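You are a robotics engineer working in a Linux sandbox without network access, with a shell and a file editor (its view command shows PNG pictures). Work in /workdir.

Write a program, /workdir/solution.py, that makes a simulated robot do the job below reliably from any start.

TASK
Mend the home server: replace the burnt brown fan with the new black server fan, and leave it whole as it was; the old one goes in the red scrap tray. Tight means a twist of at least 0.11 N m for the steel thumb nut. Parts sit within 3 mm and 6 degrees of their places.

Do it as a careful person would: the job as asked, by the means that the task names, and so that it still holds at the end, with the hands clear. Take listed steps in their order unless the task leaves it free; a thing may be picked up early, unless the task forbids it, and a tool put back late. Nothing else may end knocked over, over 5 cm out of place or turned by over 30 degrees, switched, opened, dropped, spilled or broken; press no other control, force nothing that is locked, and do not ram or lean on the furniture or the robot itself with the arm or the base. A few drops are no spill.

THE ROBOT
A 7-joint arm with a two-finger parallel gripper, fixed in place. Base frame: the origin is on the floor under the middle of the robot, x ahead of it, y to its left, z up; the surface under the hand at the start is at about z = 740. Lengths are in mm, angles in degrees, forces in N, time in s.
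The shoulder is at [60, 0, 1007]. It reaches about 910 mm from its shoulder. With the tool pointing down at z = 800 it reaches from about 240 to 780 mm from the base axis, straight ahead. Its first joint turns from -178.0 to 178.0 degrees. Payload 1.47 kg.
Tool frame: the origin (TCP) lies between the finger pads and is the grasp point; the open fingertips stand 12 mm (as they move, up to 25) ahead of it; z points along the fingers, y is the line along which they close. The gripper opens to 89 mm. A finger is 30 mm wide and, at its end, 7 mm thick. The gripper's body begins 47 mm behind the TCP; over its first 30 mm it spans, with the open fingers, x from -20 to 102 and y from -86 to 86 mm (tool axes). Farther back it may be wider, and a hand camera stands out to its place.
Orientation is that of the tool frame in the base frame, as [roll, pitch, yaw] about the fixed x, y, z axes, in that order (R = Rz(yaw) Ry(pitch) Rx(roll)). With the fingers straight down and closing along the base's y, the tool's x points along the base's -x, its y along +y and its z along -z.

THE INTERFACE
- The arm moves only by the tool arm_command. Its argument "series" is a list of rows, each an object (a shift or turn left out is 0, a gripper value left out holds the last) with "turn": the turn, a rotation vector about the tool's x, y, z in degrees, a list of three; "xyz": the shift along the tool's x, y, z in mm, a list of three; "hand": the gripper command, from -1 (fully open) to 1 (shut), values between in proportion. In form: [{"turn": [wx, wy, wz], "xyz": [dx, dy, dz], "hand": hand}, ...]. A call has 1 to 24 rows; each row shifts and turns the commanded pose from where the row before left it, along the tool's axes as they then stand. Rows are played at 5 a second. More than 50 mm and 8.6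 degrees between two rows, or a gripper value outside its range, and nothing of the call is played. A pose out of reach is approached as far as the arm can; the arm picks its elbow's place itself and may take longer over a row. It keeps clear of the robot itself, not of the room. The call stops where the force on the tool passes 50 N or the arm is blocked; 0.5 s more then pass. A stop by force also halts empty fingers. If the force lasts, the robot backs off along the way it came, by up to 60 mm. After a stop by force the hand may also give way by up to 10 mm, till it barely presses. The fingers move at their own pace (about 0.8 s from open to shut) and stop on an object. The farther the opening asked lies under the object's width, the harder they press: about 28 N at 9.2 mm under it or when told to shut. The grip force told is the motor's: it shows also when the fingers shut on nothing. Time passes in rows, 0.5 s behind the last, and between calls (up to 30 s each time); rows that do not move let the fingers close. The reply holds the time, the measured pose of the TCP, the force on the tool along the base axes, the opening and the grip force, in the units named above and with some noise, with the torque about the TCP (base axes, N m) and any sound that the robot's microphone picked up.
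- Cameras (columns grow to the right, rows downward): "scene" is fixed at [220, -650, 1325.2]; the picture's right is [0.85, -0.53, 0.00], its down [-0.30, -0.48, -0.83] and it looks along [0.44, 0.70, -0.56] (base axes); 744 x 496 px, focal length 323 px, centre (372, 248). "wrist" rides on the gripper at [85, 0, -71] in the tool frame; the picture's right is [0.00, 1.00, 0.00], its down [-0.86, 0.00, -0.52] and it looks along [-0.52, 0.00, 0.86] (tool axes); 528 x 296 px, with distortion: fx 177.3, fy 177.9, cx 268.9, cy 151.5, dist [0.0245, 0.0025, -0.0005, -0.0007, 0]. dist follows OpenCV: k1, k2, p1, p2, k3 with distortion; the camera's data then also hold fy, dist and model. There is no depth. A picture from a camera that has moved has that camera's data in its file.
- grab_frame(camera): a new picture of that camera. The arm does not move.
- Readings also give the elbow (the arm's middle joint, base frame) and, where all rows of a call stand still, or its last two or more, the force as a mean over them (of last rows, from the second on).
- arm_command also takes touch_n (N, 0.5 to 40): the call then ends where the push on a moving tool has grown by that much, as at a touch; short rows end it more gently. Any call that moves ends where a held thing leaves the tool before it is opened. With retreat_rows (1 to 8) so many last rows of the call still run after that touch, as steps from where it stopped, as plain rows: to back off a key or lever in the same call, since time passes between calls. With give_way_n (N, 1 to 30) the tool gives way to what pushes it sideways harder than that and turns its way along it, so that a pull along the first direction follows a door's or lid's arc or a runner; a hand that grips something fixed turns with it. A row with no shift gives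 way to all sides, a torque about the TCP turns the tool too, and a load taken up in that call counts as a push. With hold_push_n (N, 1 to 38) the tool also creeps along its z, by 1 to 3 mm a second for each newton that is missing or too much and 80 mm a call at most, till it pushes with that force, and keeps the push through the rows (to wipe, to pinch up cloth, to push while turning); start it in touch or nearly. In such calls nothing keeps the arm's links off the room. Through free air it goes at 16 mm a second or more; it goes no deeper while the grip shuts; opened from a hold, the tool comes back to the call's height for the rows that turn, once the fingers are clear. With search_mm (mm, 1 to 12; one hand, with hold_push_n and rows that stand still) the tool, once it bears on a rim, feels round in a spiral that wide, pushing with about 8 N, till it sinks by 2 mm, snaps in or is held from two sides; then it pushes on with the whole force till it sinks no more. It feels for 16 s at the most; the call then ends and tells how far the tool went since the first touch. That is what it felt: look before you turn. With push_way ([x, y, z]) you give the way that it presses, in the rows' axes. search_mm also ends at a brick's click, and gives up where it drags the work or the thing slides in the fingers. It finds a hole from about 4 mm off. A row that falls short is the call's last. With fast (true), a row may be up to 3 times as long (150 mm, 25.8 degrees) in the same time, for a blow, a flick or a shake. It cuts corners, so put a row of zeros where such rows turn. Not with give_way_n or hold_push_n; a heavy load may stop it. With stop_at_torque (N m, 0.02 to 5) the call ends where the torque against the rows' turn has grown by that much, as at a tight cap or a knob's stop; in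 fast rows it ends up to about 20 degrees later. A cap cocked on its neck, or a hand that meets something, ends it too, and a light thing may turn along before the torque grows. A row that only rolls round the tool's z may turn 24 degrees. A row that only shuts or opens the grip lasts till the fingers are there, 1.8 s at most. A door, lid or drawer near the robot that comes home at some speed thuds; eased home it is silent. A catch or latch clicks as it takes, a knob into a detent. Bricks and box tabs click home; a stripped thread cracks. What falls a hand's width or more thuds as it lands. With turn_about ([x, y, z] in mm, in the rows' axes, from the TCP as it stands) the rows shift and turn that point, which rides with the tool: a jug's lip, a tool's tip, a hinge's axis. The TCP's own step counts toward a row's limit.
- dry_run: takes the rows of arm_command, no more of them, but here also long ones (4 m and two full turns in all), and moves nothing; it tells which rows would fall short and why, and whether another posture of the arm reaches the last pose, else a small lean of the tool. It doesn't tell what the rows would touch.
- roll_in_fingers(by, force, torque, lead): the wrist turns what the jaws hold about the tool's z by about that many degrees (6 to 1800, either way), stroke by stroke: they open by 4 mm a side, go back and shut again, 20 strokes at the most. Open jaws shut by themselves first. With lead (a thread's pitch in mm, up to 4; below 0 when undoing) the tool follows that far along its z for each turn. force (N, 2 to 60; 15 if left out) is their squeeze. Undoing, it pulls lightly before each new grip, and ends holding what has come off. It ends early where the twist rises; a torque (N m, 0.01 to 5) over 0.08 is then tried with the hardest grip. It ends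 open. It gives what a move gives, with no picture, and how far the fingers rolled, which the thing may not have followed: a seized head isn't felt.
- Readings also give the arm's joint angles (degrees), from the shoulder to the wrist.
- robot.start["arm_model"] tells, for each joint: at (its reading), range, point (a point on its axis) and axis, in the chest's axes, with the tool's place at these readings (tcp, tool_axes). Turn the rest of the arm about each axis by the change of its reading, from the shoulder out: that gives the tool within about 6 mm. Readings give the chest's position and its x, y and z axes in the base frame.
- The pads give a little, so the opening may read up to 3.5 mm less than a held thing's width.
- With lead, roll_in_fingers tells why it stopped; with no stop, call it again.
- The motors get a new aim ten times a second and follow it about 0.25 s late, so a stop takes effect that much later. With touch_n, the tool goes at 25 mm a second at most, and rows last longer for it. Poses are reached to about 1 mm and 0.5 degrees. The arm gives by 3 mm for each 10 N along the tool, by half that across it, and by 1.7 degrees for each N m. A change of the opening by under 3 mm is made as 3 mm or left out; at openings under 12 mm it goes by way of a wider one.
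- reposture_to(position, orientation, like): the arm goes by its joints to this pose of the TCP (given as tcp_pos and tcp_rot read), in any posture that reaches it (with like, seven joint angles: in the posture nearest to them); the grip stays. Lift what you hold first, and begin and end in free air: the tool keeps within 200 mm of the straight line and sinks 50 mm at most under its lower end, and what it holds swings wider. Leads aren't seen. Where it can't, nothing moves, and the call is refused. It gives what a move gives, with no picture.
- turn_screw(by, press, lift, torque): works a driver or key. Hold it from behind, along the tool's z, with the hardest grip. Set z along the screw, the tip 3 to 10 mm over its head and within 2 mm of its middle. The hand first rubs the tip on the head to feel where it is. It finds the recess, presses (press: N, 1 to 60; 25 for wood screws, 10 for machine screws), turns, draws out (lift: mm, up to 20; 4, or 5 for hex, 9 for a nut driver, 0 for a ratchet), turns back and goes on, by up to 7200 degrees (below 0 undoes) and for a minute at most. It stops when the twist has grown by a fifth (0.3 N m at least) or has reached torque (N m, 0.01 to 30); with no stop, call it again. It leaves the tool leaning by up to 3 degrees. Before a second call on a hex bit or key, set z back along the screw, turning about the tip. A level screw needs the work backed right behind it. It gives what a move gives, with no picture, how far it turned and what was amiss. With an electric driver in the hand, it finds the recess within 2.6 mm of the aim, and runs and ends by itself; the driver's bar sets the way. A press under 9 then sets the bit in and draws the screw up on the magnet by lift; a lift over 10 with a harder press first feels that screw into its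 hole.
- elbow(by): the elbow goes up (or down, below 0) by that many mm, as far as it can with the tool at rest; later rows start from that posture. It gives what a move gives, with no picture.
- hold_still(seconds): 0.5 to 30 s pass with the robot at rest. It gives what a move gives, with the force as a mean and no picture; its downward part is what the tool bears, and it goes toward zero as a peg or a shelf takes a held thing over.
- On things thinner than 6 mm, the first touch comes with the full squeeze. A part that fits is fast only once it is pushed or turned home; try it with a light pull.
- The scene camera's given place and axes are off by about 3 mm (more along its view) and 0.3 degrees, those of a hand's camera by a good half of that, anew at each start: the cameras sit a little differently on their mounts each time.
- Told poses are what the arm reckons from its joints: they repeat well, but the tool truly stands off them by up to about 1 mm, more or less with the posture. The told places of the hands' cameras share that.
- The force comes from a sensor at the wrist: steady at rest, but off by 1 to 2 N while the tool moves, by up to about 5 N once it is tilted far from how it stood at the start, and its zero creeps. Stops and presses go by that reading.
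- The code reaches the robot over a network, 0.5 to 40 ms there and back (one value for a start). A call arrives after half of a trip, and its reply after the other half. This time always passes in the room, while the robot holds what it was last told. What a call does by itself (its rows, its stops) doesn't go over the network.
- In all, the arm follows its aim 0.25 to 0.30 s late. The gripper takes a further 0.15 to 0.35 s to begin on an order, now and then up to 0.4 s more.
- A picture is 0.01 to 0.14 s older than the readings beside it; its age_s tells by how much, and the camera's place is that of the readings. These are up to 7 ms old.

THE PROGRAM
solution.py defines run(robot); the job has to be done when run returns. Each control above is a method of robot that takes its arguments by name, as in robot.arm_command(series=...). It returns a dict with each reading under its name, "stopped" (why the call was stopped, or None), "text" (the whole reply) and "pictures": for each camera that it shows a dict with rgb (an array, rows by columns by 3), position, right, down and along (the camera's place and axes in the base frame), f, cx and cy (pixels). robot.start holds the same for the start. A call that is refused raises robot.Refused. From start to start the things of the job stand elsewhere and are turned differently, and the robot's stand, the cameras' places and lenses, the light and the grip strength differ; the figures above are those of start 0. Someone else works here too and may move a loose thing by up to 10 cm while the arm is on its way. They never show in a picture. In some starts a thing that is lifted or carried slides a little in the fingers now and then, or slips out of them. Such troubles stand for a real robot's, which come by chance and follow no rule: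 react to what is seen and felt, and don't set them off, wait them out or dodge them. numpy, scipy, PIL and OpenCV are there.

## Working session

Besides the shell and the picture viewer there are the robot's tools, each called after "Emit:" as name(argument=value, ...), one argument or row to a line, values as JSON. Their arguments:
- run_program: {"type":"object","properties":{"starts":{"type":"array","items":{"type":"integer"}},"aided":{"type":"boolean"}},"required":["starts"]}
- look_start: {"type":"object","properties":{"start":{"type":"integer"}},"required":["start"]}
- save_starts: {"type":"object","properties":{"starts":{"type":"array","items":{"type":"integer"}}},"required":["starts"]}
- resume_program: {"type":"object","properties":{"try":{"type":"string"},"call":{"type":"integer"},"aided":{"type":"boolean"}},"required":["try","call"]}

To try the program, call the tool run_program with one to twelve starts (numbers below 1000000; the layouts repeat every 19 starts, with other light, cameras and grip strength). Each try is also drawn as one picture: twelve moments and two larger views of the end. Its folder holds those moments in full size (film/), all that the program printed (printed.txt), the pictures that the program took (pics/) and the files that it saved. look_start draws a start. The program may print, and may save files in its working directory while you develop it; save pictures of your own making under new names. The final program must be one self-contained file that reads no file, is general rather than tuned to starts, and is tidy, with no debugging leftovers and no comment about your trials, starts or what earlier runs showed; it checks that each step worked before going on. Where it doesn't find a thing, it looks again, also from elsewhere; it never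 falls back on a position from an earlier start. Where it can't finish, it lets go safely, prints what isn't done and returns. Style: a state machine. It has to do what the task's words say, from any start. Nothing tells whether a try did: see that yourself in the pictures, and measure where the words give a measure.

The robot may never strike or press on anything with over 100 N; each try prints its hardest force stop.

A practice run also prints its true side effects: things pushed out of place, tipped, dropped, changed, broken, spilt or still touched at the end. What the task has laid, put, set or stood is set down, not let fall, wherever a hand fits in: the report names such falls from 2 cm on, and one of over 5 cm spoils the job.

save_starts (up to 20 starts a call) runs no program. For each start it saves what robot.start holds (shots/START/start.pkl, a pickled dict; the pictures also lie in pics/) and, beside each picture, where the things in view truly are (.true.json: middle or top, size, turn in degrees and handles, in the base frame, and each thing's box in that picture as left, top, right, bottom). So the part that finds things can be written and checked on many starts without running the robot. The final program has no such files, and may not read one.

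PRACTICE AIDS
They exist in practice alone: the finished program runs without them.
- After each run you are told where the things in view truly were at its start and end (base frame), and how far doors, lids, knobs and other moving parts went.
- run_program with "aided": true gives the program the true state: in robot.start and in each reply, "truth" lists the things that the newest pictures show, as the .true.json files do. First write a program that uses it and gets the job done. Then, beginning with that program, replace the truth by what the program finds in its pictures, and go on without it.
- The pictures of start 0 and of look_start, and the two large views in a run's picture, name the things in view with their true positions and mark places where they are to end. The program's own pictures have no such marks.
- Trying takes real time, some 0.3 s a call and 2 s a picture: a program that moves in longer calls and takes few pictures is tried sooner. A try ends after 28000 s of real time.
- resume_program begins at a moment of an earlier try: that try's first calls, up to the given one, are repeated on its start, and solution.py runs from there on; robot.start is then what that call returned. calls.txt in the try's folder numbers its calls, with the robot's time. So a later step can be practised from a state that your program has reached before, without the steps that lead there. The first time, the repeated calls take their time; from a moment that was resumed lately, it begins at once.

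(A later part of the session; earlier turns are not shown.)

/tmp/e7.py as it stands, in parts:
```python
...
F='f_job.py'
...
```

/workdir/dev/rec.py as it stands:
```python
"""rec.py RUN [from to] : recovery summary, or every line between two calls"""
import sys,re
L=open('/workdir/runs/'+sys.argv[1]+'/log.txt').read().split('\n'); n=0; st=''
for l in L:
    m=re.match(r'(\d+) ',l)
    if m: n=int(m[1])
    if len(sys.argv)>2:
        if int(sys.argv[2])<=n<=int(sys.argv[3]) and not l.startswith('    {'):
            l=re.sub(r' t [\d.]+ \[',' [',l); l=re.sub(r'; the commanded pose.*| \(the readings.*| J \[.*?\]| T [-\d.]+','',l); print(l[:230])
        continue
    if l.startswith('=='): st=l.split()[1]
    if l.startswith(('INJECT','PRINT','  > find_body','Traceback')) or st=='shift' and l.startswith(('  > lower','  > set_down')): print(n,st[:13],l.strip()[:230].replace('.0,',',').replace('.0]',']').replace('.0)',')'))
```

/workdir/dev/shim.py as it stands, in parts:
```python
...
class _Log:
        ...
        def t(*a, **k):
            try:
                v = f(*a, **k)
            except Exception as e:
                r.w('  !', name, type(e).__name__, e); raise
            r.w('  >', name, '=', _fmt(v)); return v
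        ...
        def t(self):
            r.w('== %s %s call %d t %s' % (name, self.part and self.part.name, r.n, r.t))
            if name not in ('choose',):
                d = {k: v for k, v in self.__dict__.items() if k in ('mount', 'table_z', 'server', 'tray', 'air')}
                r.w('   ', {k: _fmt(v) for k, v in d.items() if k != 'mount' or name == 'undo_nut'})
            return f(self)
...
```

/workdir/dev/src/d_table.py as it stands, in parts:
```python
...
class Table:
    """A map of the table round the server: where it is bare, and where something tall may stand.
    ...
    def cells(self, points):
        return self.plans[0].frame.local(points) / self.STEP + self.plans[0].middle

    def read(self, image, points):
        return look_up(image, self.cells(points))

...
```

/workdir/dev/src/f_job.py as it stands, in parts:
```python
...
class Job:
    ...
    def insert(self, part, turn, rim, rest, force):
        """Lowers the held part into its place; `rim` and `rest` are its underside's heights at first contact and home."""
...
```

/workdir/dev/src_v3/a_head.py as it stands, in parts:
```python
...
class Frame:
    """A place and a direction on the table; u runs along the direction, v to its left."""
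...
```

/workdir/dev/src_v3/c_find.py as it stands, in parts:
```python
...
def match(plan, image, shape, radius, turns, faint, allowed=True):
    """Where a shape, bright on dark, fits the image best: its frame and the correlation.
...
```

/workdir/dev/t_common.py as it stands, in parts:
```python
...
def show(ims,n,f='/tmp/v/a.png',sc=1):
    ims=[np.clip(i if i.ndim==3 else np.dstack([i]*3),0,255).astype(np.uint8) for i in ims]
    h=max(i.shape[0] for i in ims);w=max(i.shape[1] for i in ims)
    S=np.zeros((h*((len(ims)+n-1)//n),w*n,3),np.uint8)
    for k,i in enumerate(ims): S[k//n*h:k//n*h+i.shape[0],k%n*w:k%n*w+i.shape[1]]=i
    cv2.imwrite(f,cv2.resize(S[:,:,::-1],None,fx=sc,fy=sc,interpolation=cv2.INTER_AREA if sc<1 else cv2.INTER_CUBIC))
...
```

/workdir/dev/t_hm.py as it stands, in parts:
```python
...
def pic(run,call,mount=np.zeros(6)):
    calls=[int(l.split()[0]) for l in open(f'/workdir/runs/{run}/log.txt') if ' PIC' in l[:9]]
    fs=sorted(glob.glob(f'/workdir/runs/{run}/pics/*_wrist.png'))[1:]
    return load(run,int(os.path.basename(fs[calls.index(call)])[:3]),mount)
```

```bash
cd /workdir; cat runs/018_start103/printed.txt | head -30; python dev/rec.py 018_start103 276 300
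```

```text
[291] fetch: the left nut slipped
[362] search_map: the left nut is not to be seen within reach
[431] search_map: the left nut is not to be seen within reach
[501] search_map: the left nut is not to be seen within reach
[572] search_map: the left nut is not to be seen within reach
[604] shift: the fingers did not close on the left nut
[769] search_map: the right nut is not to be seen within reach
[793] shift: the fingers did not close on the right nut
[858] search_map: the right nut is not to be seen within reach
[923] search_map: the right nut is not to be seen within reach
[985] search_map: the right nut is not to be seen within reach
[1048] search_map: the right nut is not to be seen within reach
[1109] search_map: the right nut is not to be seen within reach
[1172] search_map: the right nut is not to be seen within reach
[1238] search_map: the right nut is not to be seen within reach
[1304] search_map: the right nut is not to be seen within reach
[1368] search_map: the right nut is not to be seen within reach
[1431] search_map: the right nut is not to be seen within reach
[1431] Not done: the right nut is not in the server
calls 1431 t 2362.1
276 arm_ 1  [570.6, 254.0, 814.5] [-180.0, 0.1, 126.4] F [-0.4, 0.1, 0.1] w 27.9 0.1 e [0.6, 0.0, 0.0] 
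277 arm_ 4  [570.0, 253.4, 860.3] [-180.0, 0.1, 126.4] F [-0.1, -0.1, -0.3] w 27.9 0.1 e [0.0, -0.6, 0.3] 
278 arm_ 1  [569.9, 253.4, 860.3] [-180.0, 0.1, 126.4] F [-0.1, -0.1, -0.2] w 0.0 22.4 e [-0.2, -0.4, 0.3] 
279 arm_ 2  [570.2, 253.9, 841.3] [-180.0, 0.1, 126.4] F [-0.1, 0.0, -0.1] w 0.0 22.5 e [0.1, 0.1, 0.3] 
280 arm_ 16 {'touch_n': 3} [570.3, 253.6, 826.1] [-180.0, 0.1, 126.4] F [-0.2, -0.2, 0.5] w 0.0 21.7 e [0.2, -0.2, 9.1] stopped in row 13: the force on the tool changed by as much as was asked
281 arm_ 2  [569.8, 253.4, 860.1] [-180.0, 0.1, 126.4] F [0.0, 0.1, 0.0] w 0.0 22.8 e [-0.3, -0.4, 0.1] 
  > touch_top = 801.60
== fetch left nut call 281 t 462.1
  > grasp_for = P(402.0,364.9,767.0,f146.8,l0,t0)
282 elbo 0 {'by': 100} [569.8, 253.7, 860.2] [-180.0, 0.1, 126.4] F [0.0, 0.0, -0.1] w 0.0 22.0 e [-0.3, -0.1, 0.2] out of reach, approached as far as the arm can: row 1
283 arm_ 7  [401.3, 364.8, 860.1] [179.9, 0.2, 147.1] F [0.0, 0.1, -0.1] w 43.1 0.1 e [-0.7, -0.1, 0.1] 
284 PIC blue fan bar [571, 254, 793] y-54.0 t0
  > find_nut = [402.08, 365.21]
  > spot = F(402.1,365.2,0.00)
  > grasp_for = P(402.1,365.2,767.0,f146.9,l0,t0)
285 arm_ 3  [401.7, 365.2, 812.1] [179.9, 0.2, 147.0] F [0.1, -0.1, -0.2] w 43.1 0.0 e [-0.4, 0.0, 0.1] 
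286 PIC 
  > find_nut = [402.51, 365.06]
  > spot = F(402.5,365.1,0.00)
  > grasp_for = P(402.5,365.1,767.0,f146.8,l0,t0)
  > lower_round P(402.5,365.1,767.0,f146.8,l0,t0) 36
287 arm_ 2  [402.1, 364.7, 789.2] [180.0, 0.2, 147.0] F [0.0, 0.0, 0.0] w 36.3 0.1 e [-0.4, -0.3, 0.2] 
288 arm_ 6 {'touch_n': 6} [402.5, 365.1, 767.1] [179.9, 0.2, 147.0] F [-0.1, 0.1, 0.1] w 36.3 0.0 e [0.0, 0.1, 0.1] 
289 arm_ 1  [402.5, 365.2, 767.0] [179.9, 0.2, 147.0] F [-0.1, 0.2, 0.0] w 20.0 27.4 e [0.0, 0.2, 0.0] 
290 PIC steel thumb nut [402, 365, 747] y-167.0 t0
  > find_nut = [402.8, 365.12]
  > offset_in_hand = -0.30
291 arm_ 6  [402.6, 364.7, 860.1] [179.9, 0.2, 147.0] F [0.0, 0.2, -0.1] w 0.0 20.7 e [0.1, -0.3, 0.1] heard: thud / stopped in row 6: the held thing left the tool
PRINT fetch: the left nut slipped
== recover left nut call 291 t 472.4
== search_nearby left nut call 291 t 472.4
292 elbo 0 {'by': 100} [402.6, 364.6, 859.8] [179.9, 0.2, 147.0] F [-0.1, 0.2, -0.2] w 0.0 20.3 e [0.0, -0.1, -0.3] out of reach, approached as far as the arm can: row 1 / heard: thud, thud
293 arm_ 3  [339.9, 341.6, 860.2] [-179.9, 0.2, 136.6] F [-0.1, 0.2, -0.6] w 88.4 0.0 e [0.2, 0.1, 0.2] 
294 PIC steel thumb nut [499, -249, 6] y-100.0 t180 ; steel thumb nut [672, 95, 746] y-11.0 t0
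295 elbo 0 {'by': 100} [339.8, 341.6, 859.8] [-179.8, 0.1, 136.6] F [-0.2, 0.1, -0.2] w 88.4 0.0 e [0.1, 0.1, -0.2] out of reach, approached as far as the arm can: row 1
296 arm_ 5  [421.9, 428.5, 859.1] [-179.8, 0.1, 136.6] F [-0.3, 0.1, -0.1] w 88.4 0.1 e [0.1, -0.5, -0.9] 
297 PIC 
298 elbo 0 {'by': 100} [421.7, 429.0, 860.3] [-179.9, 0.1, 136.6] F [-0.1, 0.2, -0.1] w 88.4 0.0 e [-0.1, 0.0, 0.3] out of reach, approached as far as the arm can: row 1
299 arm_ 23  [464.8, 388.3, 859.7] [-180.0, 0.2, -43.1] F [-0.3, 0.1, -0.2] w 88.4 0.1 e [-0.8, 0.4, -0.3] 
300 PIC 
```

```bash
cd /workdir; cat runs/018_start80/printed.txt | head -30; grep -n "^==" runs/018_start80/log.txt | tail -32; cat dev/slips.py
```

```text
[433] Done: the new fan is in, the bar is clamped, and the burnt fan is in the tray.
calls 433 t 731.6
1:== find_server None call 0 t 0
15:== calibrate None call 8 t 18.9
70:== search_map new fan call 43 t 65.5
74:== memorise new fan call 43 t 65.5
88:== undo_nut left nut call 54 t 82.7
153:== park left nut call 112 t 185.5
163:== undo_nut right nut call 118 t 195.7
228:== park right nut call 176 t 298.0
238:== lift_bar bar call 182 t 308.4
252:== park bar call 191 t 319.2
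262:== pull_fan burnt fan call 197 t 330.8
279:== scrap_fan burnt fan call 206 t 344.1
292:== memorise burnt fan call 213 t 355.5
306:== fetch new fan call 224 t 369.0
327:== fit_fan new fan call 233 t 379.1
343:== fetch bar call 242 t 396.2
357:== search_nearby bar call 246 t 402.4
380:== fetch bar call 263 t 429.8
400:== fit_bar bar call 272 t 447.8
415:== fetch left nut call 282 t 466.5
436:== fit_nut left nut call 291 t 479.6
449:== tighten_nut left nut call 297 t 489.2
515:== fetch right nut call 357 t 595.9
537:== fit_nut right nut call 367 t 608.2
548:== tighten_nut right nut call 373 t 617.7
610:== inspect right nut call 429 t 724.4
import glob,re,numpy as np
for f in sorted(glob.glob('/workdir/runs/*/log.txt')):
    L=open(f).read().split('\n'); st=''; inj=0; held=None; ev=[]; lifts=0; prev=None; grip=None
    for l in L:
        if l.startswith('=='): st=' '.join(l.split()[1:-4])
        if l.startswith('INJECT'): inj=1
        m=re.match(r'(\d+) (\w+) .* t ([\d.]+) (\[.*?\]) (\[.*?\]) .* w ([\d.]+) ([\d.]+)',l)
        if m:
            p=np.array(eval(m[4])); h=float(m[7])>5 and float(m[6])>7
            if h and not held: grip=(p,float(m[3]))
            held=h; prev=p
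        if l.startswith('PRINT') and 'slipped' in l:
            if not inj: ev.append('SLIP %s d=%s dt=%.0f'%(st,(prev-grip[0]).round().astype(int).tolist(),0))
            inj=0
        if ' PIC ' in l and held and st.startswith(('park','fit','scrap')):
            for nm,c,y,t in re.findall(r'(\w+) \[(.*?)\] y([-\d.]+) t([\d.]+)',l):
                c=np.array(eval(c)); d=c-prev; exp={'fan':-25,'bar':-21.5,'nut':-20.5}.get(nm)
                if exp and np.hypot(*d[:2])<25 and abs(d[2])<50 and (abs(d[2]-exp)>2.5 or float(t)>2): ev.append('slide %s %s %.0f t%s'%(st,nm,d[2]-exp,t))
    print(f.split('/')[-2],list(dict.fromkeys(ev))[:5])
```

```bash
cd /workdir; python dev/rec.py 018_start80 191 198; python dev/rec.py 018_start80 242 274; ls runs/018_start80 runs/018_start80/pics | head -20
```

```text
191 arm_ 3  [510.1, 351.8, 860.5] [179.8, 0.1, 157.1] F [-0.2, 0.6, -0.3] w 11.9 28.5 e [-0.0, 0.5, 0.4] 
== park bar call 191 t 319.2
192 arm_ 12  [720.2, 219.6, 860.3] [179.8, -0.2, 67.5] F [-0.1, 0.5, -0.1] w 11.9 27.1 e [-0.1, 0.2, 0.2] 
193 PIC blue fan bar [720, 219, 839] y-113.0 t0
  > clear_parking = P(720.3,219.4,766.8,f67.2,l0,t0)
  > set_down P(720.3,219.4,770.1,f67.2,l0,t0)
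194 arm_ 4  [719.8, 219.5, 799.3] [-180.0, -0.1, 67.1] F [-0.2, 0.1, -0.1] w 11.9 28.4 e [-0.5, 0.1, -0.8] 
195 arm_ 24 {'touch_n': 3} [720.2, 219.3, 770.0] [-180.0, 0.0, 67.1] F [-0.2, 0.2, 0.6] w 11.9 27.8 e [-0.1, -0.1, 17.9] stopped in row 18: the force on the tool changed by as much as was asked
196 arm_ 1  [720.1, 219.3, 770.0] [179.9, 0.0, 67.1] F [-0.3, 0.1, 0.2] w 28.1 0.1 e [-0.2, -0.1, -0.0] 
197 arm_ 6  [720.6, 219.7, 860.3] [179.9, 0.0, 67.1] F [0.2, 0.2, 0.2] w 28.1 0.0 e [0.3, 0.3, 0.2] 
== pull_fan burnt fan call 197 t 330.8
198 arm_ 12  [510.0, 351.1, 860.1] [179.8, 0.3, 157.4] F [0.1, 0.4, 0.0] w 60.0 0.1 e [-0.2, -0.2, -0.0] 
242 PIC black server fan [511, 351, 765] y-22.0 t0
  > like = (F(510.2,351.2,-22.84),0.81)
  > find_fan = F(510.7,352.1,-22.84)
== fetch bar call 242 t 396.2
  > grasp_for = P(720.2,219.2,770.1,f427.2,l0,t0)
243 arm_ 12  [720.0, 219.1, 860.0] [-179.7, 0.1, 67.3] F [-0.1, 0.5, 0.2] w 44.1 0.0 e [-0.1, -0.2, -0.1] 
244 PIC black server fan [462, 371, 765] y-23.0 t0
  > find_bar = F(720.1,219.1,247.22)
  > spot = F(720.1,219.1,247.22)
  > grasp_for = P(720.1,219.1,770.1,f427.2,l0,t0)
245 arm_ 3  [720.3, 219.1, 815.1] [-179.8, 0.0, 67.4] F [-0.1, 0.3, 0.4] w 44.1 0.1 e [0.1, 0.1, 0.0] 
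246 PIC blue fan bar [750, 150, 749] y-114.0 t0
  > find_bar = None
  > spot = None
  > find_bar = F(749.0,152.9,245.72)
  > spot = None
== search_nearby bar call 246 t 402.4
247 arm_ 4  [720.1, 219.6, 860.0] [-179.8, 0.0, 67.4] F [-0.2, 0.0, 0.2] w 44.1 0.0 e [-0.1, 0.6, -0.1] 
248 arm_ 6  [653.3, 228.5, 860.4] [179.9, 0.1, 108.5] F [-0.2, 0.4, 0.4] w 88.4 0.1 e [-0.4, -0.1, 0.3] 
249 PIC blue fan bar [751, 148, 748] y-114.0 t0
250 arm_ 3  [710.9, 245.3, 859.9] [-180.0, 0.1, 108.4] F [0.0, 0.3, 0.1] w 88.4 0.1 e [-0.6, -0.1, -0.2] 
251 PIC 
252 arm_ 23  [728.9, 192.8, 860.2] [-179.8, 0.2, -71.5] F [0.0, 0.3, 0.3] w 88.4 0.1 e [-0.0, -0.1, 0.1] 
253 PIC 
254 arm_ 3  [671.9, 171.7, 860.4] [-179.8, 0.2, -71.4] F [0.1, 0.4, 0.8] w 88.4 0.0 e [-0.7, -0.0, 0.3] 
255 PIC 
  > find_body = B(750.4,146.6,747.4 tilt1 x[-0.4, -0.92, -0.01] z[-0.02, -0.0, 1.0]) [0.7135263717568073] true [([751.0, 148.0, 748.0], -114.0, 0)]
256 arm_ 4  [697.9, 104.5, 860.0] [179.9, 0.0, -77.9] F [0.1, 0.2, 0.2] w 88.4 0.1 e [-0.0, -0.3, -0.1] 
257 PIC 
258 arm_ 3  [756.5, 119.1, 859.7] [179.9, 0.0, -77.9] F [0.1, 0.1, 0.3] w 88.4 0.0 e [0.3, -0.5, -0.4] 
259 PIC 
260 arm_ 23  [744.5, 173.5, 860.1] [179.9, 0.0, 102.2] F [-0.1, 0.3, 0.2] w 88.4 0.0 e [-0.2, -0.1, 0.0] 
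261 PIC 
262 arm_ 3  [685.1, 163.1, 860.4] [179.9, 0.0, 102.1] F [0.0, 0.3, 0.4] w 88.4 0.0 e [-0.4, -0.4, 0.3] 
263 PIC 
  > find_body = B(751.1,149.0,747.5 tilt1 x[-0.41, -0.91, 0.0] z[-0.02, 0.01, 1.0]) [0.7053064041743252] true [([751.0, 148.0, 748.0], -114.0, 0)]
  > find_bar = F(749.5,148.7,66.34)
  > spot = F(749.5,148.7,66.34)
== fetch bar call 263 t 429.8
  > grasp_for = P(749.5,148.7,770.1,f66.3,l0,t0)
264 arm_ 6  [749.7, 148.5, 859.4] [-179.8, 0.0, 66.4] F [-0.1, 0.2, 0.2] w 44.1 0.2 e [0.3, -0.2, -0.7] 
265 PIC 
  > find_bar = F(750.3,148.4,65.84)
  > spot = F(750.3,148.4,65.84)
  > grasp_for = P(750.3,148.4,770.1,f65.8,l0,t0)
266 arm_ 3  [749.8, 148.2, 814.7] [-179.9, -0.1, 66.0] F [0.0, 0.1, 0.2] w 44.1 0.0 e [-0.5, -0.1, -0.4] 
267 PIC 
  > find_bar = F(750.8,148.3,65.84)
  > spot = F(750.8,148.3,65.84)
  > grasp_for = P(750.8,148.3,770.1,f65.8,l0,t0)
  > lower_round P(750.8,148.3,770.1,f65.8,l0,t0) 30
268 arm_ 2  [751.0, 148.5, 792.0] [-179.9, -0.1, 66.0] F [0.1, 0.3, 0.4] w 29.9 0.1 e [0.2, 0.2, -0.1] 
269 arm_ 6 {'touch_n': 6} [750.8, 148.1, 770.0] [-179.9, -0.1, 66.0] F [0.1, 0.5, 0.3] w 29.9 0.1 e [-0.0, -0.2, -0.1] 
270 arm_ 1  [750.8, 148.1, 770.3] [-179.9, -0.1, 65.9] F [0.0, 0.4, 0.1] w 11.9 27.5 e [-0.0, -0.2, 0.2] 
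271 PIC blue fan bar [751, 148, 749] y-114.0 t0
  > offset_in_hand = -0.21
272 arm_ 6  [750.5, 149.0, 860.3] [-179.9, -0.1, 66.0] F [0.0, 0.2, 0.0] w 11.9 28.1 e [-0.3, 0.7, 0.2] 
== fit_bar bar call 272 t 447.8
273 arm_ 14  [510.1, 351.7, 860.7] [-179.9, 0.0, -22.7] F [0.3, 0.3, -0.2] w 11.9 28.0 e [-0.1, 0.5, 0.6] 
274 PIC blue fan bar [510, 352, 839] y157.0 t0
  > like = (F(510.4,351.3,-22.89),0.92)
  > offset_in_hand = -0.18
runs/018_start80:
calls.txt
film
film.png
fit_255.pkl
fit_255.png
fit_263.pkl
fit_263.png
log.txt
pics
printed.txt
solution.py

runs/018_start80/pics:
000_scene.json
000_scene.png
000_wrist.json
000_wrist.png
007_wrist.json
007_wrist.png
```

```bash
cd /workdir; python dev/slips.py | grep -v '\[\]'; cat dev/t_hm.py dev/t_common.py; cat dev/src/b_view.py dev/src/c_find.py
```

```text
008_start1 ['slide park left nut nut 4 t0', 'slide park right nut nut 3 t0', 'slide fit_fan new fan fan -5 t1']
008_start12 ['slide scrap_fan burnt fan fan -3 t0']
008_start3 ['slide park left nut nut 5 t0', 'slide park right nut nut 4 t0']
008_start6 ['slide park right nut nut 3 t0', 'slide scrap_fan burnt fan fan -0 t10']
008_start8 ['slide park left nut nut 4 t0', 'slide park right nut nut 6 t0']
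010_start21 ['SLIP fetch new fan d=[0, 0, 75] dt=0']
010_start23 ['slide scrap_fan burnt fan fan -11 t3', 'slide fit_bar bar bar -6 t0', 'SLIP fetch right nut d=[0, 0, 92] dt=0']
010_start29 ['slide fit_fan new fan fan -13 t4']
010_start32 ['slide park right nut nut -3 t0', 'SLIP fit_fan new fan d=[-97, 117, 75] dt=0', 'slide fit_fan new fan fan 14 t38', 'slide fit_fan new fan fan 15 t38']
010_start34 ['SLIP fetch new fan d=[-1, 0, 75] dt=0']
010_start36 ['slide scrap_fan burnt fan fan -5 t1', 'slide fit_bar bar bar -7 t1']
011_start40 ['slide park bar bar 13 t125', 'slide park bar bar 14 t123', 'slide park bar bar 14 t120', 'slide park bar bar 14 t124', 'slide park bar bar 12 t127']
011_start42 ['slide scrap_fan burnt fan fan 9 t19']
011_start44 ['slide scrap_fan burnt fan fan 7 t32']
011_start46 ['SLIP fetch left nut d=[0, 0, 82] dt=0', 'slide fit_nut left nut nut -0 t180']
011_start51 ['slide scrap_fan burnt fan fan -4 t0', 'slide fit_nut right nut nut 1 t180']
013_start2 ['SLIP shift left nut d=[-33, -3, 39] dt=0']
014_start51 ['slide scrap_fan burnt fan fan -18 t8', 'slide scrap_fan burnt fan fan -18 t7', 'slide scrap_fan burnt fan fan -19 t8', 'slide scrap_fan burnt fan fan -20 t12', 'slide scrap_fan burnt fan fan -19 t6']
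014_start57 ['slide fit_nut right nut nut 0 t180']
014_start60 ['slide fit_nut left nut nut 0 t180']
015_start51 ['slide fit_bar bar bar -5 t0']
015_start62 ['slide fit_bar bar bar -3 t0']
015_start63 ['SLIP park right nut d=[55, -87, 40] dt=0']
015_start64 ['slide scrap_fan burnt fan fan -15 t16', 'slide scrap_fan burnt fan fan -16 t16']
015_start67 ['slide fit_bar bar bar -6 t1']
015_start72 ['SLIP park bar d=[-267, 137, 45] dt=0']
016_start79 ['slide scrap_fan burnt fan fan -16 t57']
016_start80 ['slide scrap_fan burnt fan fan 18 t140']
016_start83 ['slide park new fan fan -4 t68', 'slide park new fan fan -5 t68']
018_start101 ['slide scrap_fan burnt fan fan 1 t10']
018_start103 ['SLIP fetch left nut d=[0, 0, 93] dt=0']
from t_common import *
import re
def load(run,n,mount=np.zeros(6)):
    j=json.load(open(f'/workdir/runs/{run}/pics/{n:03d}_wrist.json')); j['rgb']=cv2.imread(f'/workdir/runs/{run}/pics/{n:03d}_wrist.png')[:,:,::-1].copy(); return View(j,mount)
if __name__=='__main__':
    run='010_start32'
    log=open(f'/workdir/runs/{run}/log.txt').read()
    mount=np.array(eval(re.search(r"'mount': '(.*?)'",log)[1])); srv=Frame((559.9,138.6),-41.07); print(mount)
    ims=[]
    for n,z in ((244,743),(244,765),(249,743),(249,765)):
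        V=load(run,n,mount); P=Plan(V,srv.moved(0,21),z,(150,125),0.4); im=P.rgb.copy()
        for u in range(-140,141,20):
            c=int((u/0.4)+P.middle[0]); im[:,c]=im[:,c]*0.6+np.array([100,100,0]); 
        for v in range(-100,141,20):
            r=int(((v-21)/0.4)+P.middle[1]); im[r]=im[r]*0.6+np.array([100,100,0])
        im=np.ascontiguousarray(im[::-1])
        for u in range(-140,141,40): cv2.putText(im,str(u),(int(u/0.4+P.middle[0]),12),0,0.45,(255,255,0))
        for v in range(-100,141,40): cv2.putText(im,str(v),(0,int(-(v-21)/0.4+P.middle[1])),0,0.45,(255,255,0))
        print(n,srv.local(V.position),V.position[2]-740)
        ims.append(im)
    show(ims,2)
def pic(run,call,mount=np.zeros(6)):
    calls=[int(l.split()[0]) for l in open(f'/workdir/runs/{run}/log.txt') if ' PIC' in l[:9]]
    fs=sorted(glob.glob(f'/workdir/runs/{run}/pics/*_wrist.png'))[1:]
    return load(run,int(os.path.basename(fs[calls.index(call)])[:3]),mount)
import glob,pickle,json,sys,os,numpy as np,cv2
import types
sol=types.ModuleType('sol'); sys.modules['sol']=sol
exec(''.join(open(f).read() for f in sorted(glob.glob('/workdir/dev/src/*.py'))),sol.__dict__)
from sol import *
def rm(r): return Rotation.from_euler('xyz',r,degrees=True).as_matrix()
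def L(path,mount=np.zeros(6)):
    d=pickle.load(open('/workdir/runs/'+path+'.pkl','rb')); V=View(d['pic'],mount); V.hide_fingers(np.array(d['tcp_pos']),rm(d['tcp_rot']),d['w']); V.d=d; return V
def truth(V,name): return [t for t in V.d['truth'] if name in t['name'] and 'centre' in t]
def show(ims,n,f='/tmp/v/a.png',sc=1):
    ims=[np.clip(i if i.ndim==3 else np.dstack([i]*3),0,255).astype(np.uint8) for i in ims]
    h=max(i.shape[0] for i in ims);w=max(i.shape[1] for i in ims)
    S=np.zeros((h*((len(ims)+n-1)//n),w*n,3),np.uint8)
    for k,i in enumerate(ims): S[k//n*h:k//n*h+i.shape[0],k%n*w:k%n*w+i.shape[1]]=i
    cv2.imwrite(f,cv2.resize(S[:,:,::-1],None,fx=sc,fy=sc,interpolation=cv2.INTER_AREA if sc<1 else cv2.INTER_CUBIC))
STS=(2,4,5,6,8,13,15,17)
np.set_printoptions(precision=2,suppress=True,linewidth=200)
# ---------------------------------------------------------------- pictures

class View:
    """A picture and its camera; `mount` is the camera's turn and shift away from its told place."""

    def __init__(self, picture, mount=np.zeros(6)):
        self.picture = picture
        self.rgb = np.asarray(picture['rgb'])
        self.focal = np.array([picture['f'], picture.get('fy', picture['f'])], float)
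        self.centre = np.array([picture['cx'], picture['cy']], float)
        self.lens = np.array(picture.get('dist', np.zeros(5)), float)
        self.clear = np.ones(self.rgb.shape[:2], np.uint8)
        self.remount(mount)

    def remount(self, mount):
        told = np.array([self.picture['right'], self.picture['down'], self.picture['along']], float)
        self.axes = Rotation.from_rotvec(mount[:3], degrees=True).as_matrix() @ told
        self.position = np.asarray(self.picture['position'], float) + mount[3:] @ told

    def project(self, points):
        seen = (np.asarray(points, float) - self.position) @ self.axes.T
        depth = np.maximum(seen[..., 2], 1.0)
        x, y = seen[..., 0] / depth, seen[..., 1] / depth
        k1, k2, p1, p2, k3 = self.lens
        r = np.minimum(x * x + y * y, 9.0)
        gain = 1 + r * (k1 + r * (k2 + r * k3))
        bent = np.stack([x * gain + 2 * p1 * x * y + p2 * (r + 2 * x * x),
                         y * gain + 2 * p2 * x * y + p1 * (r + 2 * y * y)], -1)
        return np.clip(bent * self.focal + self.centre, -5000, 5000)

    def hide(self, corners):
        """Leaves out the part of the picture that a convex body covers."""
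        outline = cv2.convexHull(np.round(self.project(corners)).astype(np.int32))
        cv2.fillConvexPoly(self.clear, outline, 0)

    def hide_fingers(self, tcp, axes, opening):
        pad, tip = opening / 2, finger_tip(opening)
        for side in (-1, 1):
            finger = [(x, side * y, z) for x in (-17, 17)
                      for y, z in ((pad - 1, tip + 2), (pad + 10, tip + 2), (pad - 1, -20), (pad + 20, -20))]
            link = [(x, side * y, z) for x in (-20, 20)
                    for y, z in ((pad, tip - 38), (pad + 26, tip - 38), (min(pad, 20), -50), (pad + 52, -50))]
            self.hide(tcp + np.array(finger) @ axes.T)
            self.hide(tcp + np.array(link) @ axes.T)
        self.hide(tcp + np.array([(x, y, z) for x in (-20, 22) for y in (-86, 86) for z in (-44, -70)]) @ axes.T)


def finger_tip(opening):
    """How far the fingertips stand ahead of the TCP."""
    return float(np.interp(opening, (28, 45, 60, 89), (FINGER_TIP, 23.5, 21, 12)))


class Plan:
    """What a view shows of a level plane, as seen from straight above; columns run along u, rows along v."""

    def __init__(self, view, frame, z, half, step):
        self.frame, self.z, self.step, self.camera = frame, z, step, view.position
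        self.middle = np.round(np.broadcast_to(half, 2) / step).astype(int)
        self.u, self.v = np.meshgrid(*[np.arange(-n, n + 1) * step for n in self.middle])
        self.xy = frame.point(self.u, self.v)
        pixels = view.project(np.dstack([self.xy, np.full(self.u.shape, z)])).astype(np.float32)
        self.rgb = cv2.remap(view.rgb, pixels, None, cv2.INTER_CUBIC,
                             borderMode=cv2.BORDER_REPLICATE).astype(np.float32)
        self.seen = cv2.remap(view.clear, pixels, None, cv2.INTER_NEAREST) > 0
        self.grey = self.rgb.mean(axis=2)

    def point(self, column, row):
        return self.frame.point((column - self.middle[0]) * self.step, (row - self.middle[1]) * self.step)

    def cells(self, points):
        """Column and row at which points of any height show."""
        stretch = (self.camera[2] - self.z) / (self.camera[2] - points[..., 2:])
        return self.frame.local(self.camera + (points - self.camera) * stretch) / self.step + self.middle

    def read(self, image, points):
        """The image's values where a table of points shows."""
        return cv2.remap(image.astype(np.float32), self.cells(points).astype(np.float32), None, cv2.INTER_LINEAR)

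    def ring_mean(self, image, inner, outer):
        n = int(outer / self.step) + 1
        radius = np.hypot(*np.mgrid[-n:n + 1, -n:n + 1]) * self.step
        ring = np.clip(np.minimum(radius - inner, outer - radius) / self.step + 0.5, 0, 1)
        return cv2.filter2D(image.astype(np.float32), -1, (ring / ring.sum()).astype(np.float32))


def peak(score):
    """Column and row of the highest score, finer than a pixel, and that score."""
    row, column = np.unravel_index(np.argmax(score[1:-1, 1:-1]), np.subtract(score.shape, 2))
    near = score[row:row + 3, column:column + 3]
    shifts = [np.clip((a - c) / min(2 * (a - 2 * b + c), -1e-9), -0.5, 0.5) for a, b, c in (near[1], near[:, 1])]
    return column + 1 + shifts[0], row + 1 + shifts[1], float(near[1, 1])


def find_nut(view, guess, z, within):
    """The middle of a nut's top face near the guess: an even, colourless disc round a dark hole."""
    step = 0.4 if within < 25 else 0.8
    plan = Plan(view, Frame(guess), z, within + 15, step)
    face = plan.ring_mean(plan.grey, 4.2, 8.2)
    unevenness = np.sqrt(np.maximum(plan.ring_mean(plan.grey ** 2, 4.2, 8.2) - face ** 2, 0))
    hole = face - plan.ring_mean(plan.grey, -1, 3.0)
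    outline = np.sqrt(np.maximum(plan.ring_mean(plan.grey ** 2, 11.5, 14) + face ** 2
                                 - 2 * face * plan.ring_mean(plan.grey, 11.5, 14), 0))
    tint = plan.ring_mean(np.ptp(plan.rgb, axis=2), 4.2, 8.2)
    score = hole / (unevenness + 0.03 * face + 1)
    score *= (outline > 0.1 * face) & (tint < 0.33 * face) & (plan.ring_mean(plan.seen, -1, 7) > 0.99)
    score *= np.hypot(plan.u, plan.v) <= within
    column, row, best = peak(score)
    if best < 1.2:
        return None
    close = distance_map(plan, column, row) < 2.0
    column, row, _ = peak(cv2.GaussianBlur(hole, (0, 0), 0.8 / step) * close)
    return plan.point(column, row)


def distance_map(plan, column, row):
    return np.hypot(plan.u - (column - plan.middle[0]) * plan.step, plan.v - (row - plan.middle[1]) * plan.step)


def calibrate(sightings, bar, z):
    """Fits the hand camera's mount and the bar's frame to sightings (picture, side, pixel) of the two nuts."""
    def misfit(values):
        frame = bar.moved(*values[6:])
        errors = [View(picture, values[:6]).project(at(frame.point(side * STUD_SPAN / 2), z)) - pixel
                  for picture, side, pixel in sightings]
        return np.concatenate([np.ravel(errors) / 0.4, values[:3] / 0.3, values[3:6] / (2, 2, 4)])

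    fit = least_squares(misfit, np.zeros(9), loss='soft_l1', f_scale=2.0)
    return fit.x[:6], bar.moved(*fit.x[6:]), 0.4 * float(np.median(np.abs(fit.fun[:-6])))


def blueness(rgb):
    red, green, blue = np.moveaxis(rgb, -1, 0)
    return np.clip((blue - np.maximum(red, 0.4 * red + 0.6 * green)) / (blue + 25) / 0.4 - 0.25, 0, 1)


def redness(rgb):
    red, green, blue = np.moveaxis(rgb, -1, 0)
    return np.clip((red - np.maximum(green, blue)) / (red + 15) / 0.25 - 0.8, 0, 1)


def brownness(rgb):
    red, green, blue = np.moveaxis(rgb, -1, 0)
    return np.clip((red - blue) / (red + blue + 15) / 0.05 - 1.5, 0, 1) * (red > green) * (redness(rgb) < 0.5)


def greyness(rgb):
    return np.clip(4 - np.ptp(rgb, axis=-1) / (rgb.mean(axis=-1) + 10) / 0.085, 0, 1)


def box(u, v, length, width):
    """Signed distance from a rectangle's outline, below zero inside."""
    return np.maximum(np.abs(u) - length / 2, np.abs(v) - width / 2)


def arrow_shape(u, v):
    across = np.abs(u - ARROW_OFFSET)
    shaft = box(across, v + 4.8, 4.2, 18.0)
    head = np.maximum(2.7 - v, 0.86 * across + 0.51 * (v - 13.4))
    return np.minimum(shaft, head), box(u - 2, v, 36, 27) < 0


def bar_shape(u, v):
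    hole = 3.25 - np.hypot(np.abs(u) - STUD_SPAN / 2, v)
    return np.maximum(box(u, v, *BAR_SIZE), hole), (box(u, v, *BAR_SIZE) < 9) & (np.abs(u) > 20)


def bar_hole_shape(u, v):
    return np.maximum(np.abs(v) - BAR_SIZE[1] / 2, 3.25 - np.hypot(u, v)), box(u, v, 14, 12) < 0


def clamped_bar_shape(u, v):
    return box(u, v, STUD_SPAN - NUT_WIDTH, BAR_SIZE[1] + 2), box(u, v, 290, 70) < 0


def tray_shape(u, v):
    return box(u, v, *TRAY_SIZE), box(u, v, *TRAY_SIZE) < 25


def match(plan, image, shape, radius, turns, faint, allowed=True):
    """Where a shape, bright on dark, fits the image best: its frame and the correlation.

    `shape` gives the signed distance from its outline and the part of the plane that counts;
    a contrast as low as `faint` is marked down."""
    n = int(radius / plan.step)
    grid = np.dstack(np.meshgrid(*[np.arange(-n, n + 1) * plan.step] * 2))
    seen = plan.seen.astype(np.float32)
    image = (image * seen).astype(np.float32)

    def total(values, weights):
        return cv2.filter2D(values, -1, weights.astype(np.float32), borderType=cv2.BORDER_CONSTANT)

    best, best_score = None, -1.0
    for turn in turns:
        outline, counts = shape(*np.moveaxis(Frame((0, 0), turn).local(grid), -1, 0))
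        weight = counts / counts.sum()
        drawn = np.clip(0.5 - outline / (2 * plan.step), 0, 1)
        share = np.maximum(total(seen, weight), 0.05)
        mean, drawn_mean = total(image, weight) / share, total(seen, weight * drawn) / share
        spread = np.maximum(total(image ** 2, weight) / share - mean ** 2, 0)
        full_spread = np.sum(weight * drawn ** 2) - np.sum(weight * drawn) ** 2
        drawn_spread = np.maximum(total(seen, weight * drawn ** 2) / share - drawn_mean ** 2, 0.6 * full_spread)
        joint = total(image, weight * drawn) / share - mean * drawn_mean
        score = joint / np.sqrt((spread + faint ** 2) * drawn_spread) * np.minimum(share / 0.6, 1) * allowed
        column, row, top = peak(score)
        if top > best_score:
            best, best_score = Frame(plan.point(column, row), plan.frame.yaw + turn), top
    return best, best_score


def find_shape(view, guess, z, within, turn_range, shape, radius, paint, faint, steps):
    """Matches a shape near a guessed frame, first roughly and then finely."""
    turn_step = min(np.degrees(2.5 * steps[0] / radius), 9.0)
    for step in steps:
        plan = Plan(view, guess, z, within + radius, step)
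        turns = np.arange(-(turn_range // turn_step), turn_range // turn_step + 1) * turn_step
        guess, score = match(plan, paint(plan.rgb), shape, radius, turns, faint, np.hypot(plan.u, plan.v) <= within)
        within, turn_range, turn_step = 3 * step, min(turn_range, turn_step), turn_step / 5
    return guess, score


def brightness(rgb):
    return rgb.mean(axis=2)


def find_fan(view, guess, z, within, turn_range=180):
    """A fan by the white arrow on its top; the arrow points along the frame's v."""
    frame, score = find_shape(view, guess, z, within, turn_range, arrow_shape, 26, brightness, 10, (1.0, 0.4))
    top = Plan(view, frame.moved(-4), z, (9, 10), 1.0).grey
    arrow = Plan(view, frame.moved(ARROW_OFFSET), z, (1, 8), 1.0).grey
    return frame if score > 0.68 and arrow.mean() > 2 * top.mean() else None


def find_bar(view, guess, z, within, turn_range=90):
    frame, score = find_shape(view, guess, z, within, turn_range, bar_shape, 114, blueness, 0.1, (2.0, 0.7))
    return frame if score > 0.7 else None


def find_tray(view, guess, z, within):
    frame, score = find_shape(view, guess, z, within, 90, tray_shape, 115, redness, 0.1, (5.0, 2.5))
    return frame if score > 0.7 else None


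def find_clamped_bars(view, around, z, within, count):
    """The likeliest places of a blue bar between two nuts, best first, each with its score."""
    plan = Plan(view, Frame(around), z, within + 150, 5.0)
    allowed = np.hypot(plan.u, plan.v) <= within
    found = []
    for _ in range(count):
        rough, score = match(plan, blueness(plan.rgb), clamped_bar_shape, 150, range(-90, 90, 6), 0.05, allowed)
        if score < 0.45:
            break
        allowed &= rough.gap(plan.xy, (0, 0)) > 100
        found.append(find_shape(view, rough, z, 12, 6, clamped_bar_shape, 150, blueness, 0.05, (2.0,)))
    return sorted(found, key=lambda entry: -entry[1])


def texture(plan):
    """The fine pattern of a plan, free of its lighting."""
    fine, broad = (cv2.GaussianBlur(plan.grey, (0, 0), width / plan.step) for width in (1.2 * plan.step, 8))
    return (fine - broad) / (broad + 20) * cv2.erode(plan.seen.astype(np.uint8), np.ones((9, 9)))


class Likeness:
    """The server's looks from one pose of the hand, by which it is found again as its parts come and go."""

    def __init__(self, view, frame, z):
        self.z = z
        self.patterns = {}
        for step in (2.5, 1.0):
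            plan = Plan(view, frame, z, (135, 130), step)
            lasting = (box(plan.u, plan.v - CASE_OFFSET, *CASE_SIZE) < -4) & (np.abs(plan.v) > 24)
            self.patterns[step] = (texture(plan) * lasting).astype(np.float32)

    def best(self, view, guess, step, within, turns):
        pattern = self.patterns[step]
        found = []
        for turn in turns:
            plan = Plan(view, guess.moved(0, 0, turn), self.z, np.add((135, 130), within), step)
            image = texture(plan).astype(np.float32)
            energy = cv2.matchTemplate(image ** 2, (pattern != 0).astype(np.float32), cv2.TM_CCORR)
            score = cv2.matchTemplate(image, pattern, cv2.TM_CCORR) / np.sqrt((energy + 1) * np.sum(pattern ** 2))
            column, row, top = peak(score)
            found.append((top, plan.point(column + pattern.shape[1] // 2, row + pattern.shape[0] // 2)))
        scores = np.array([top for top, _ in found])
        index, _, top = peak(np.tile(np.pad(scores, 1, 'reflect'), (3, 1)))
        return Frame(found[int(scores.argmax())][1], guess.yaw + np.interp(index - 1, range(len(turns)), turns)), top

    def find(self, view, guess):
        """The bar's frame as the view shows it, or None."""
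        frame, score = self.best(view, guess, 1.0, 6, np.arange(-1.5, 1.6, 0.5))
        if score < 0.7:
            rough, _ = self.best(view, guess, 2.5, 130, np.arange(-40, 41, 2.5))
            frame, score = self.best(view, rough, 1.0, 8, np.arange(-2.5, 2.6, 0.5))
        return frame if score > 0.3 else None
```

```bash
cd /workdir; cat > /tmp/nutdrops.py <<'E'
import glob,re,numpy as np
for f in sorted(glob.glob('/workdir/runs/*/log.txt')):
    L=open(f).read().split('\n'); prev=None; inj=None
    for i,l in enumerate(L):
        m=re.match(r'(\d+) (\w+) .* t ([\d.]+) (\[.*?\]) (\[.*?\]) .* w ([\d.]+) ([\d.]+)',l)
        if m: prev=np.array(eval(m[4]))
        if l.startswith('INJECT'): inj=l
        if l.startswith('PRINT') and 'slipped' in l:
            if 'nut' in l.split(':')[1]:
                out=[]
                for k in L[i:i+40]:
                    if ' PIC ' in k: out+=re.findall(r'thumb nut (\[.*?\]) y[-\d.]+ t([\d.]+)',k)
                out=[(eval(a),t) for a,t in out]
                out=[(int(np.hypot(*(np.array(a[:2])-prev[:2]))),a[2],t) for a,t in out]
                print(f.split('/')[-2],'inj' if inj else 'REAL',inj and inj.split()[-1],l.split()[1],prev.round(),out[:3])
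            inj=None
E
python /tmp/nutdrops.py
```

```text
010_start23 REAL None fetch: [675. 256. 860.] [(279, 794, '0'), (34, 749, '90')]
011_start40 inj 24 park: [389. 392. 860.] [(44, 746, '0'), (280, 794, '0')]
011_start42 inj 24 fit_nut: [429. 387. 860.] [(57, 755, '0')]
011_start44 inj 0 park: [150. 635. 787.] [(0, 746, '0'), (299, 794, '0')]
011_start46 REAL None fetch: [401. 366. 848.] [(37, 747, '180'), (382, 746, '0'), (122, 839, '180')]
011_start48 inj 24 park: [303. 501. 860.] [(707, 6, '0')]
011_start51 inj 20 fit_nut: [626. -16. 860.] [(93, 746, '180'), (93, 747, '180'), (95, 840, '180')]
013_start2 REAL None park: [344. 383. 809.] [(85, 749, '90')]
014_start40 inj 44 undo_nut: [466. 324. 860.] [(22, 795, '0'), (178, 794, '0'), (121, 746, '0')]
014_start40 inj 32 undo_nut: [595. 200. 860.] [(120, 755, '0')]
014_start44 inj 47 park: [199. 641. 861.] [(152, 746, '0')]
014_start44 inj 0 park: [482. 438. 787.] [(14, 749, '90'), (497, 746, '0'), (32, 746, '0')]
014_start53 inj 0 park: [671. 185. 860.] [(0, 746, '0'), (287, 746, '0')]
014_start55 inj 30 fetch: [524. 239. 842.] [(282, 794, '0'), (2811, 9, '90')]
014_start57 inj 26 fetch: [330. 603. 842.] []
014_start57 inj 50 fit_nut: [553. 329. 860.] [(133, 746, '180'), (252, 794, '0'), (133, 747, '180')]
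014_start60 inj 34 fetch: [226. 440. 860.] [(68, 746, '180'), (375, 746, '0'), (68, 747, '180')]
014_start60 inj 30 fetch: [597. 377. 823.] [(278, 794, '180'), (81, 749, '90'), (161, 749, '90')]
015_start63 REAL None park: [484. 437. 859.] [(621, 13, '95'), (388, 746, '0'), (608, 9, '90')]
016_start73 inj 47 park: [334. 408. 861.] [(36, 754, '90')]
016_start74 inj 0 park: [449. 278. 861.] [(25, 754, '90'), (310, 746, '0')]
016_start76 inj 47 park: [374. 562. 861.] [(35, 746, '0')]
016_start77 inj 51 undo_nut: [524. 304. 860.] [(59, 754, '90'), (288, 746, '0')]
016_start79 inj 40 park: [595. 357. 861.] [(114, 746, '0')]
016_start79 inj 0 fetch: [226. 440. 861.] [(93, 746, '180')]
016_start79 inj 22 fetch: [637. 252. 823.] [(139, 746, '0')]
016_start80 inj 26 fetch: [684. 282. 822.] []
016_start83 inj 39 fetch: [625. 289. 861.] []
018_start103 REAL None fetch: [403. 365. 860.] [(621, 6, '180'), (381, 746, '0')]
```

View /workdir/runs/018_start103/film.png

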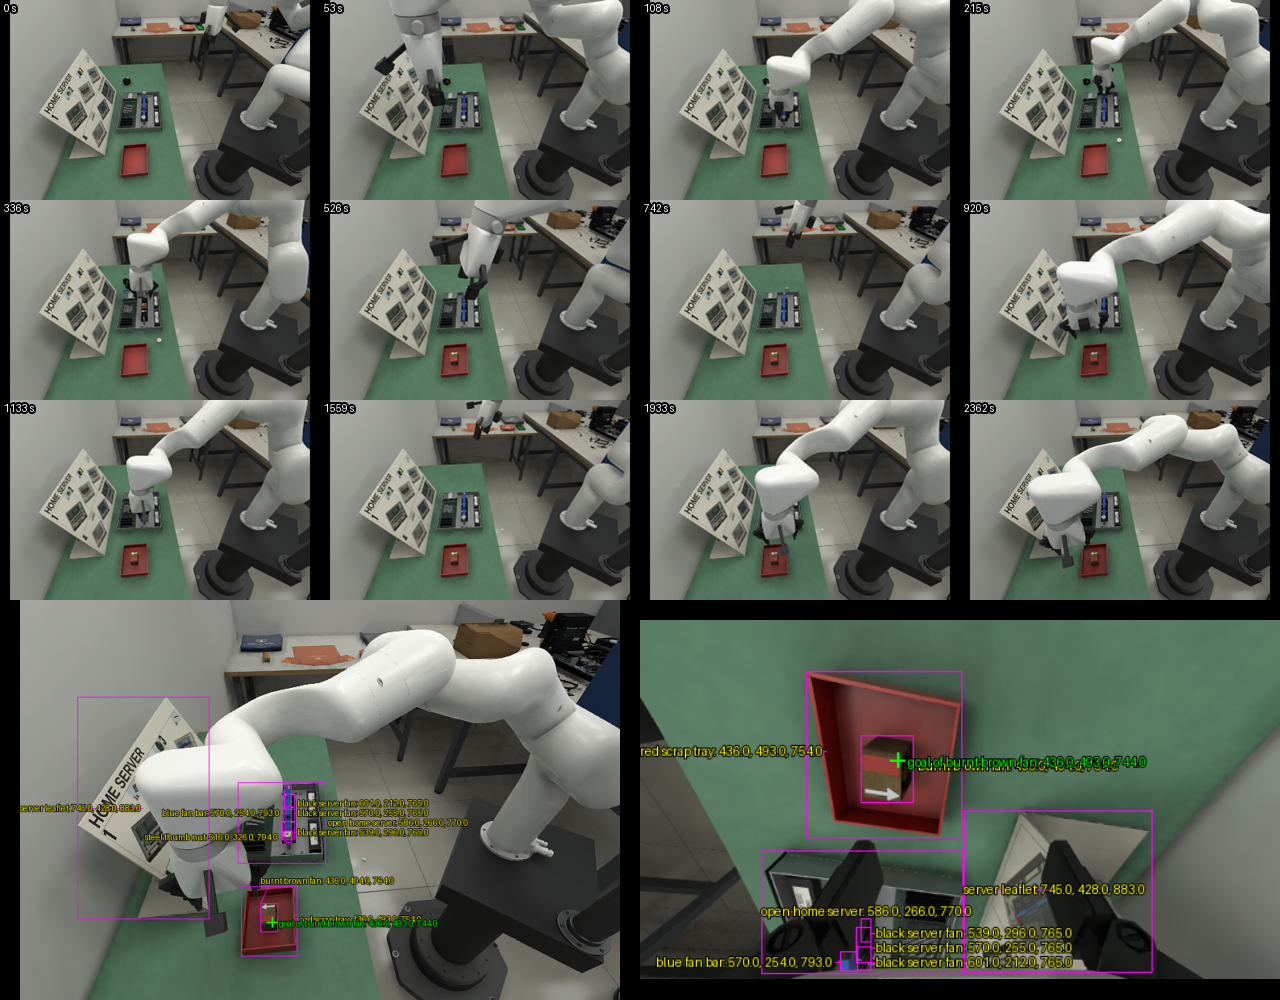

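```bash
cd /workdir/dev; mkdir -p /tmp/v; cat > t_map.py <<'E'
import sys; sys.path.insert(0,'/workdir/dev')
from t_hm import *
def env(run):
    log=open(f'/workdir/runs/{run}/log.txt').read()
    mount=np.array(eval(re.search(r"'mount': '(.*?)'",log)[1])); m=re.search(r"'mount'.*'table_z': '(.*?)', 'server': 'F(.*?)'",log); s=eval(m[2])
    return log,mount,float(m[1]),Frame(s[:2],s[2])
def tables(run,k=1):
    log,mount,z,srv=env(run); pics=[int(x) for x in re.findall(r'^(\d+) PIC',log,re.M)]
    for c in re.findall(r'== search_map .* call (\d+)',log)[:k]:
        yield Table([pic(run,p,mount) for p in [p for p in pics if p<=int(c)][-5:]],srv,z,np.array([60.,0,1007]))
if __name__=='__main__':
    ims=[]
    for run in sys.argv[1:]:
        log=env(run)[0]
        for T in tables(run):
            im=T.plans[2].rgb*T.plans[2].seen[...,None]; im=im*0.7+np.dstack([T.tall,T.bare,T.top&~T.bare&~T.tall])*70; im=np.ascontiguousarray(im)
            c=lambda p: tuple(int(round(x)) for x in T.cells(np.array(p,float)))
            cv2.circle(im,c((60,0)),int(700/3),(255,255,0),1)
            for p in re.findall(r'clear_parking = P\(([-\d.]+),([-\d.]+)',log)[:3]: cv2.circle(im,c(list(map(float,p))),4,(255,255,255),-1)
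            ims.append(im[::-1][40:360,40:360])
    show(ims,4,sc=1)
E
python t_map.py 018_start{74,75,80,87,90,94,97,100,101,103}
```

```text
(no output)
```

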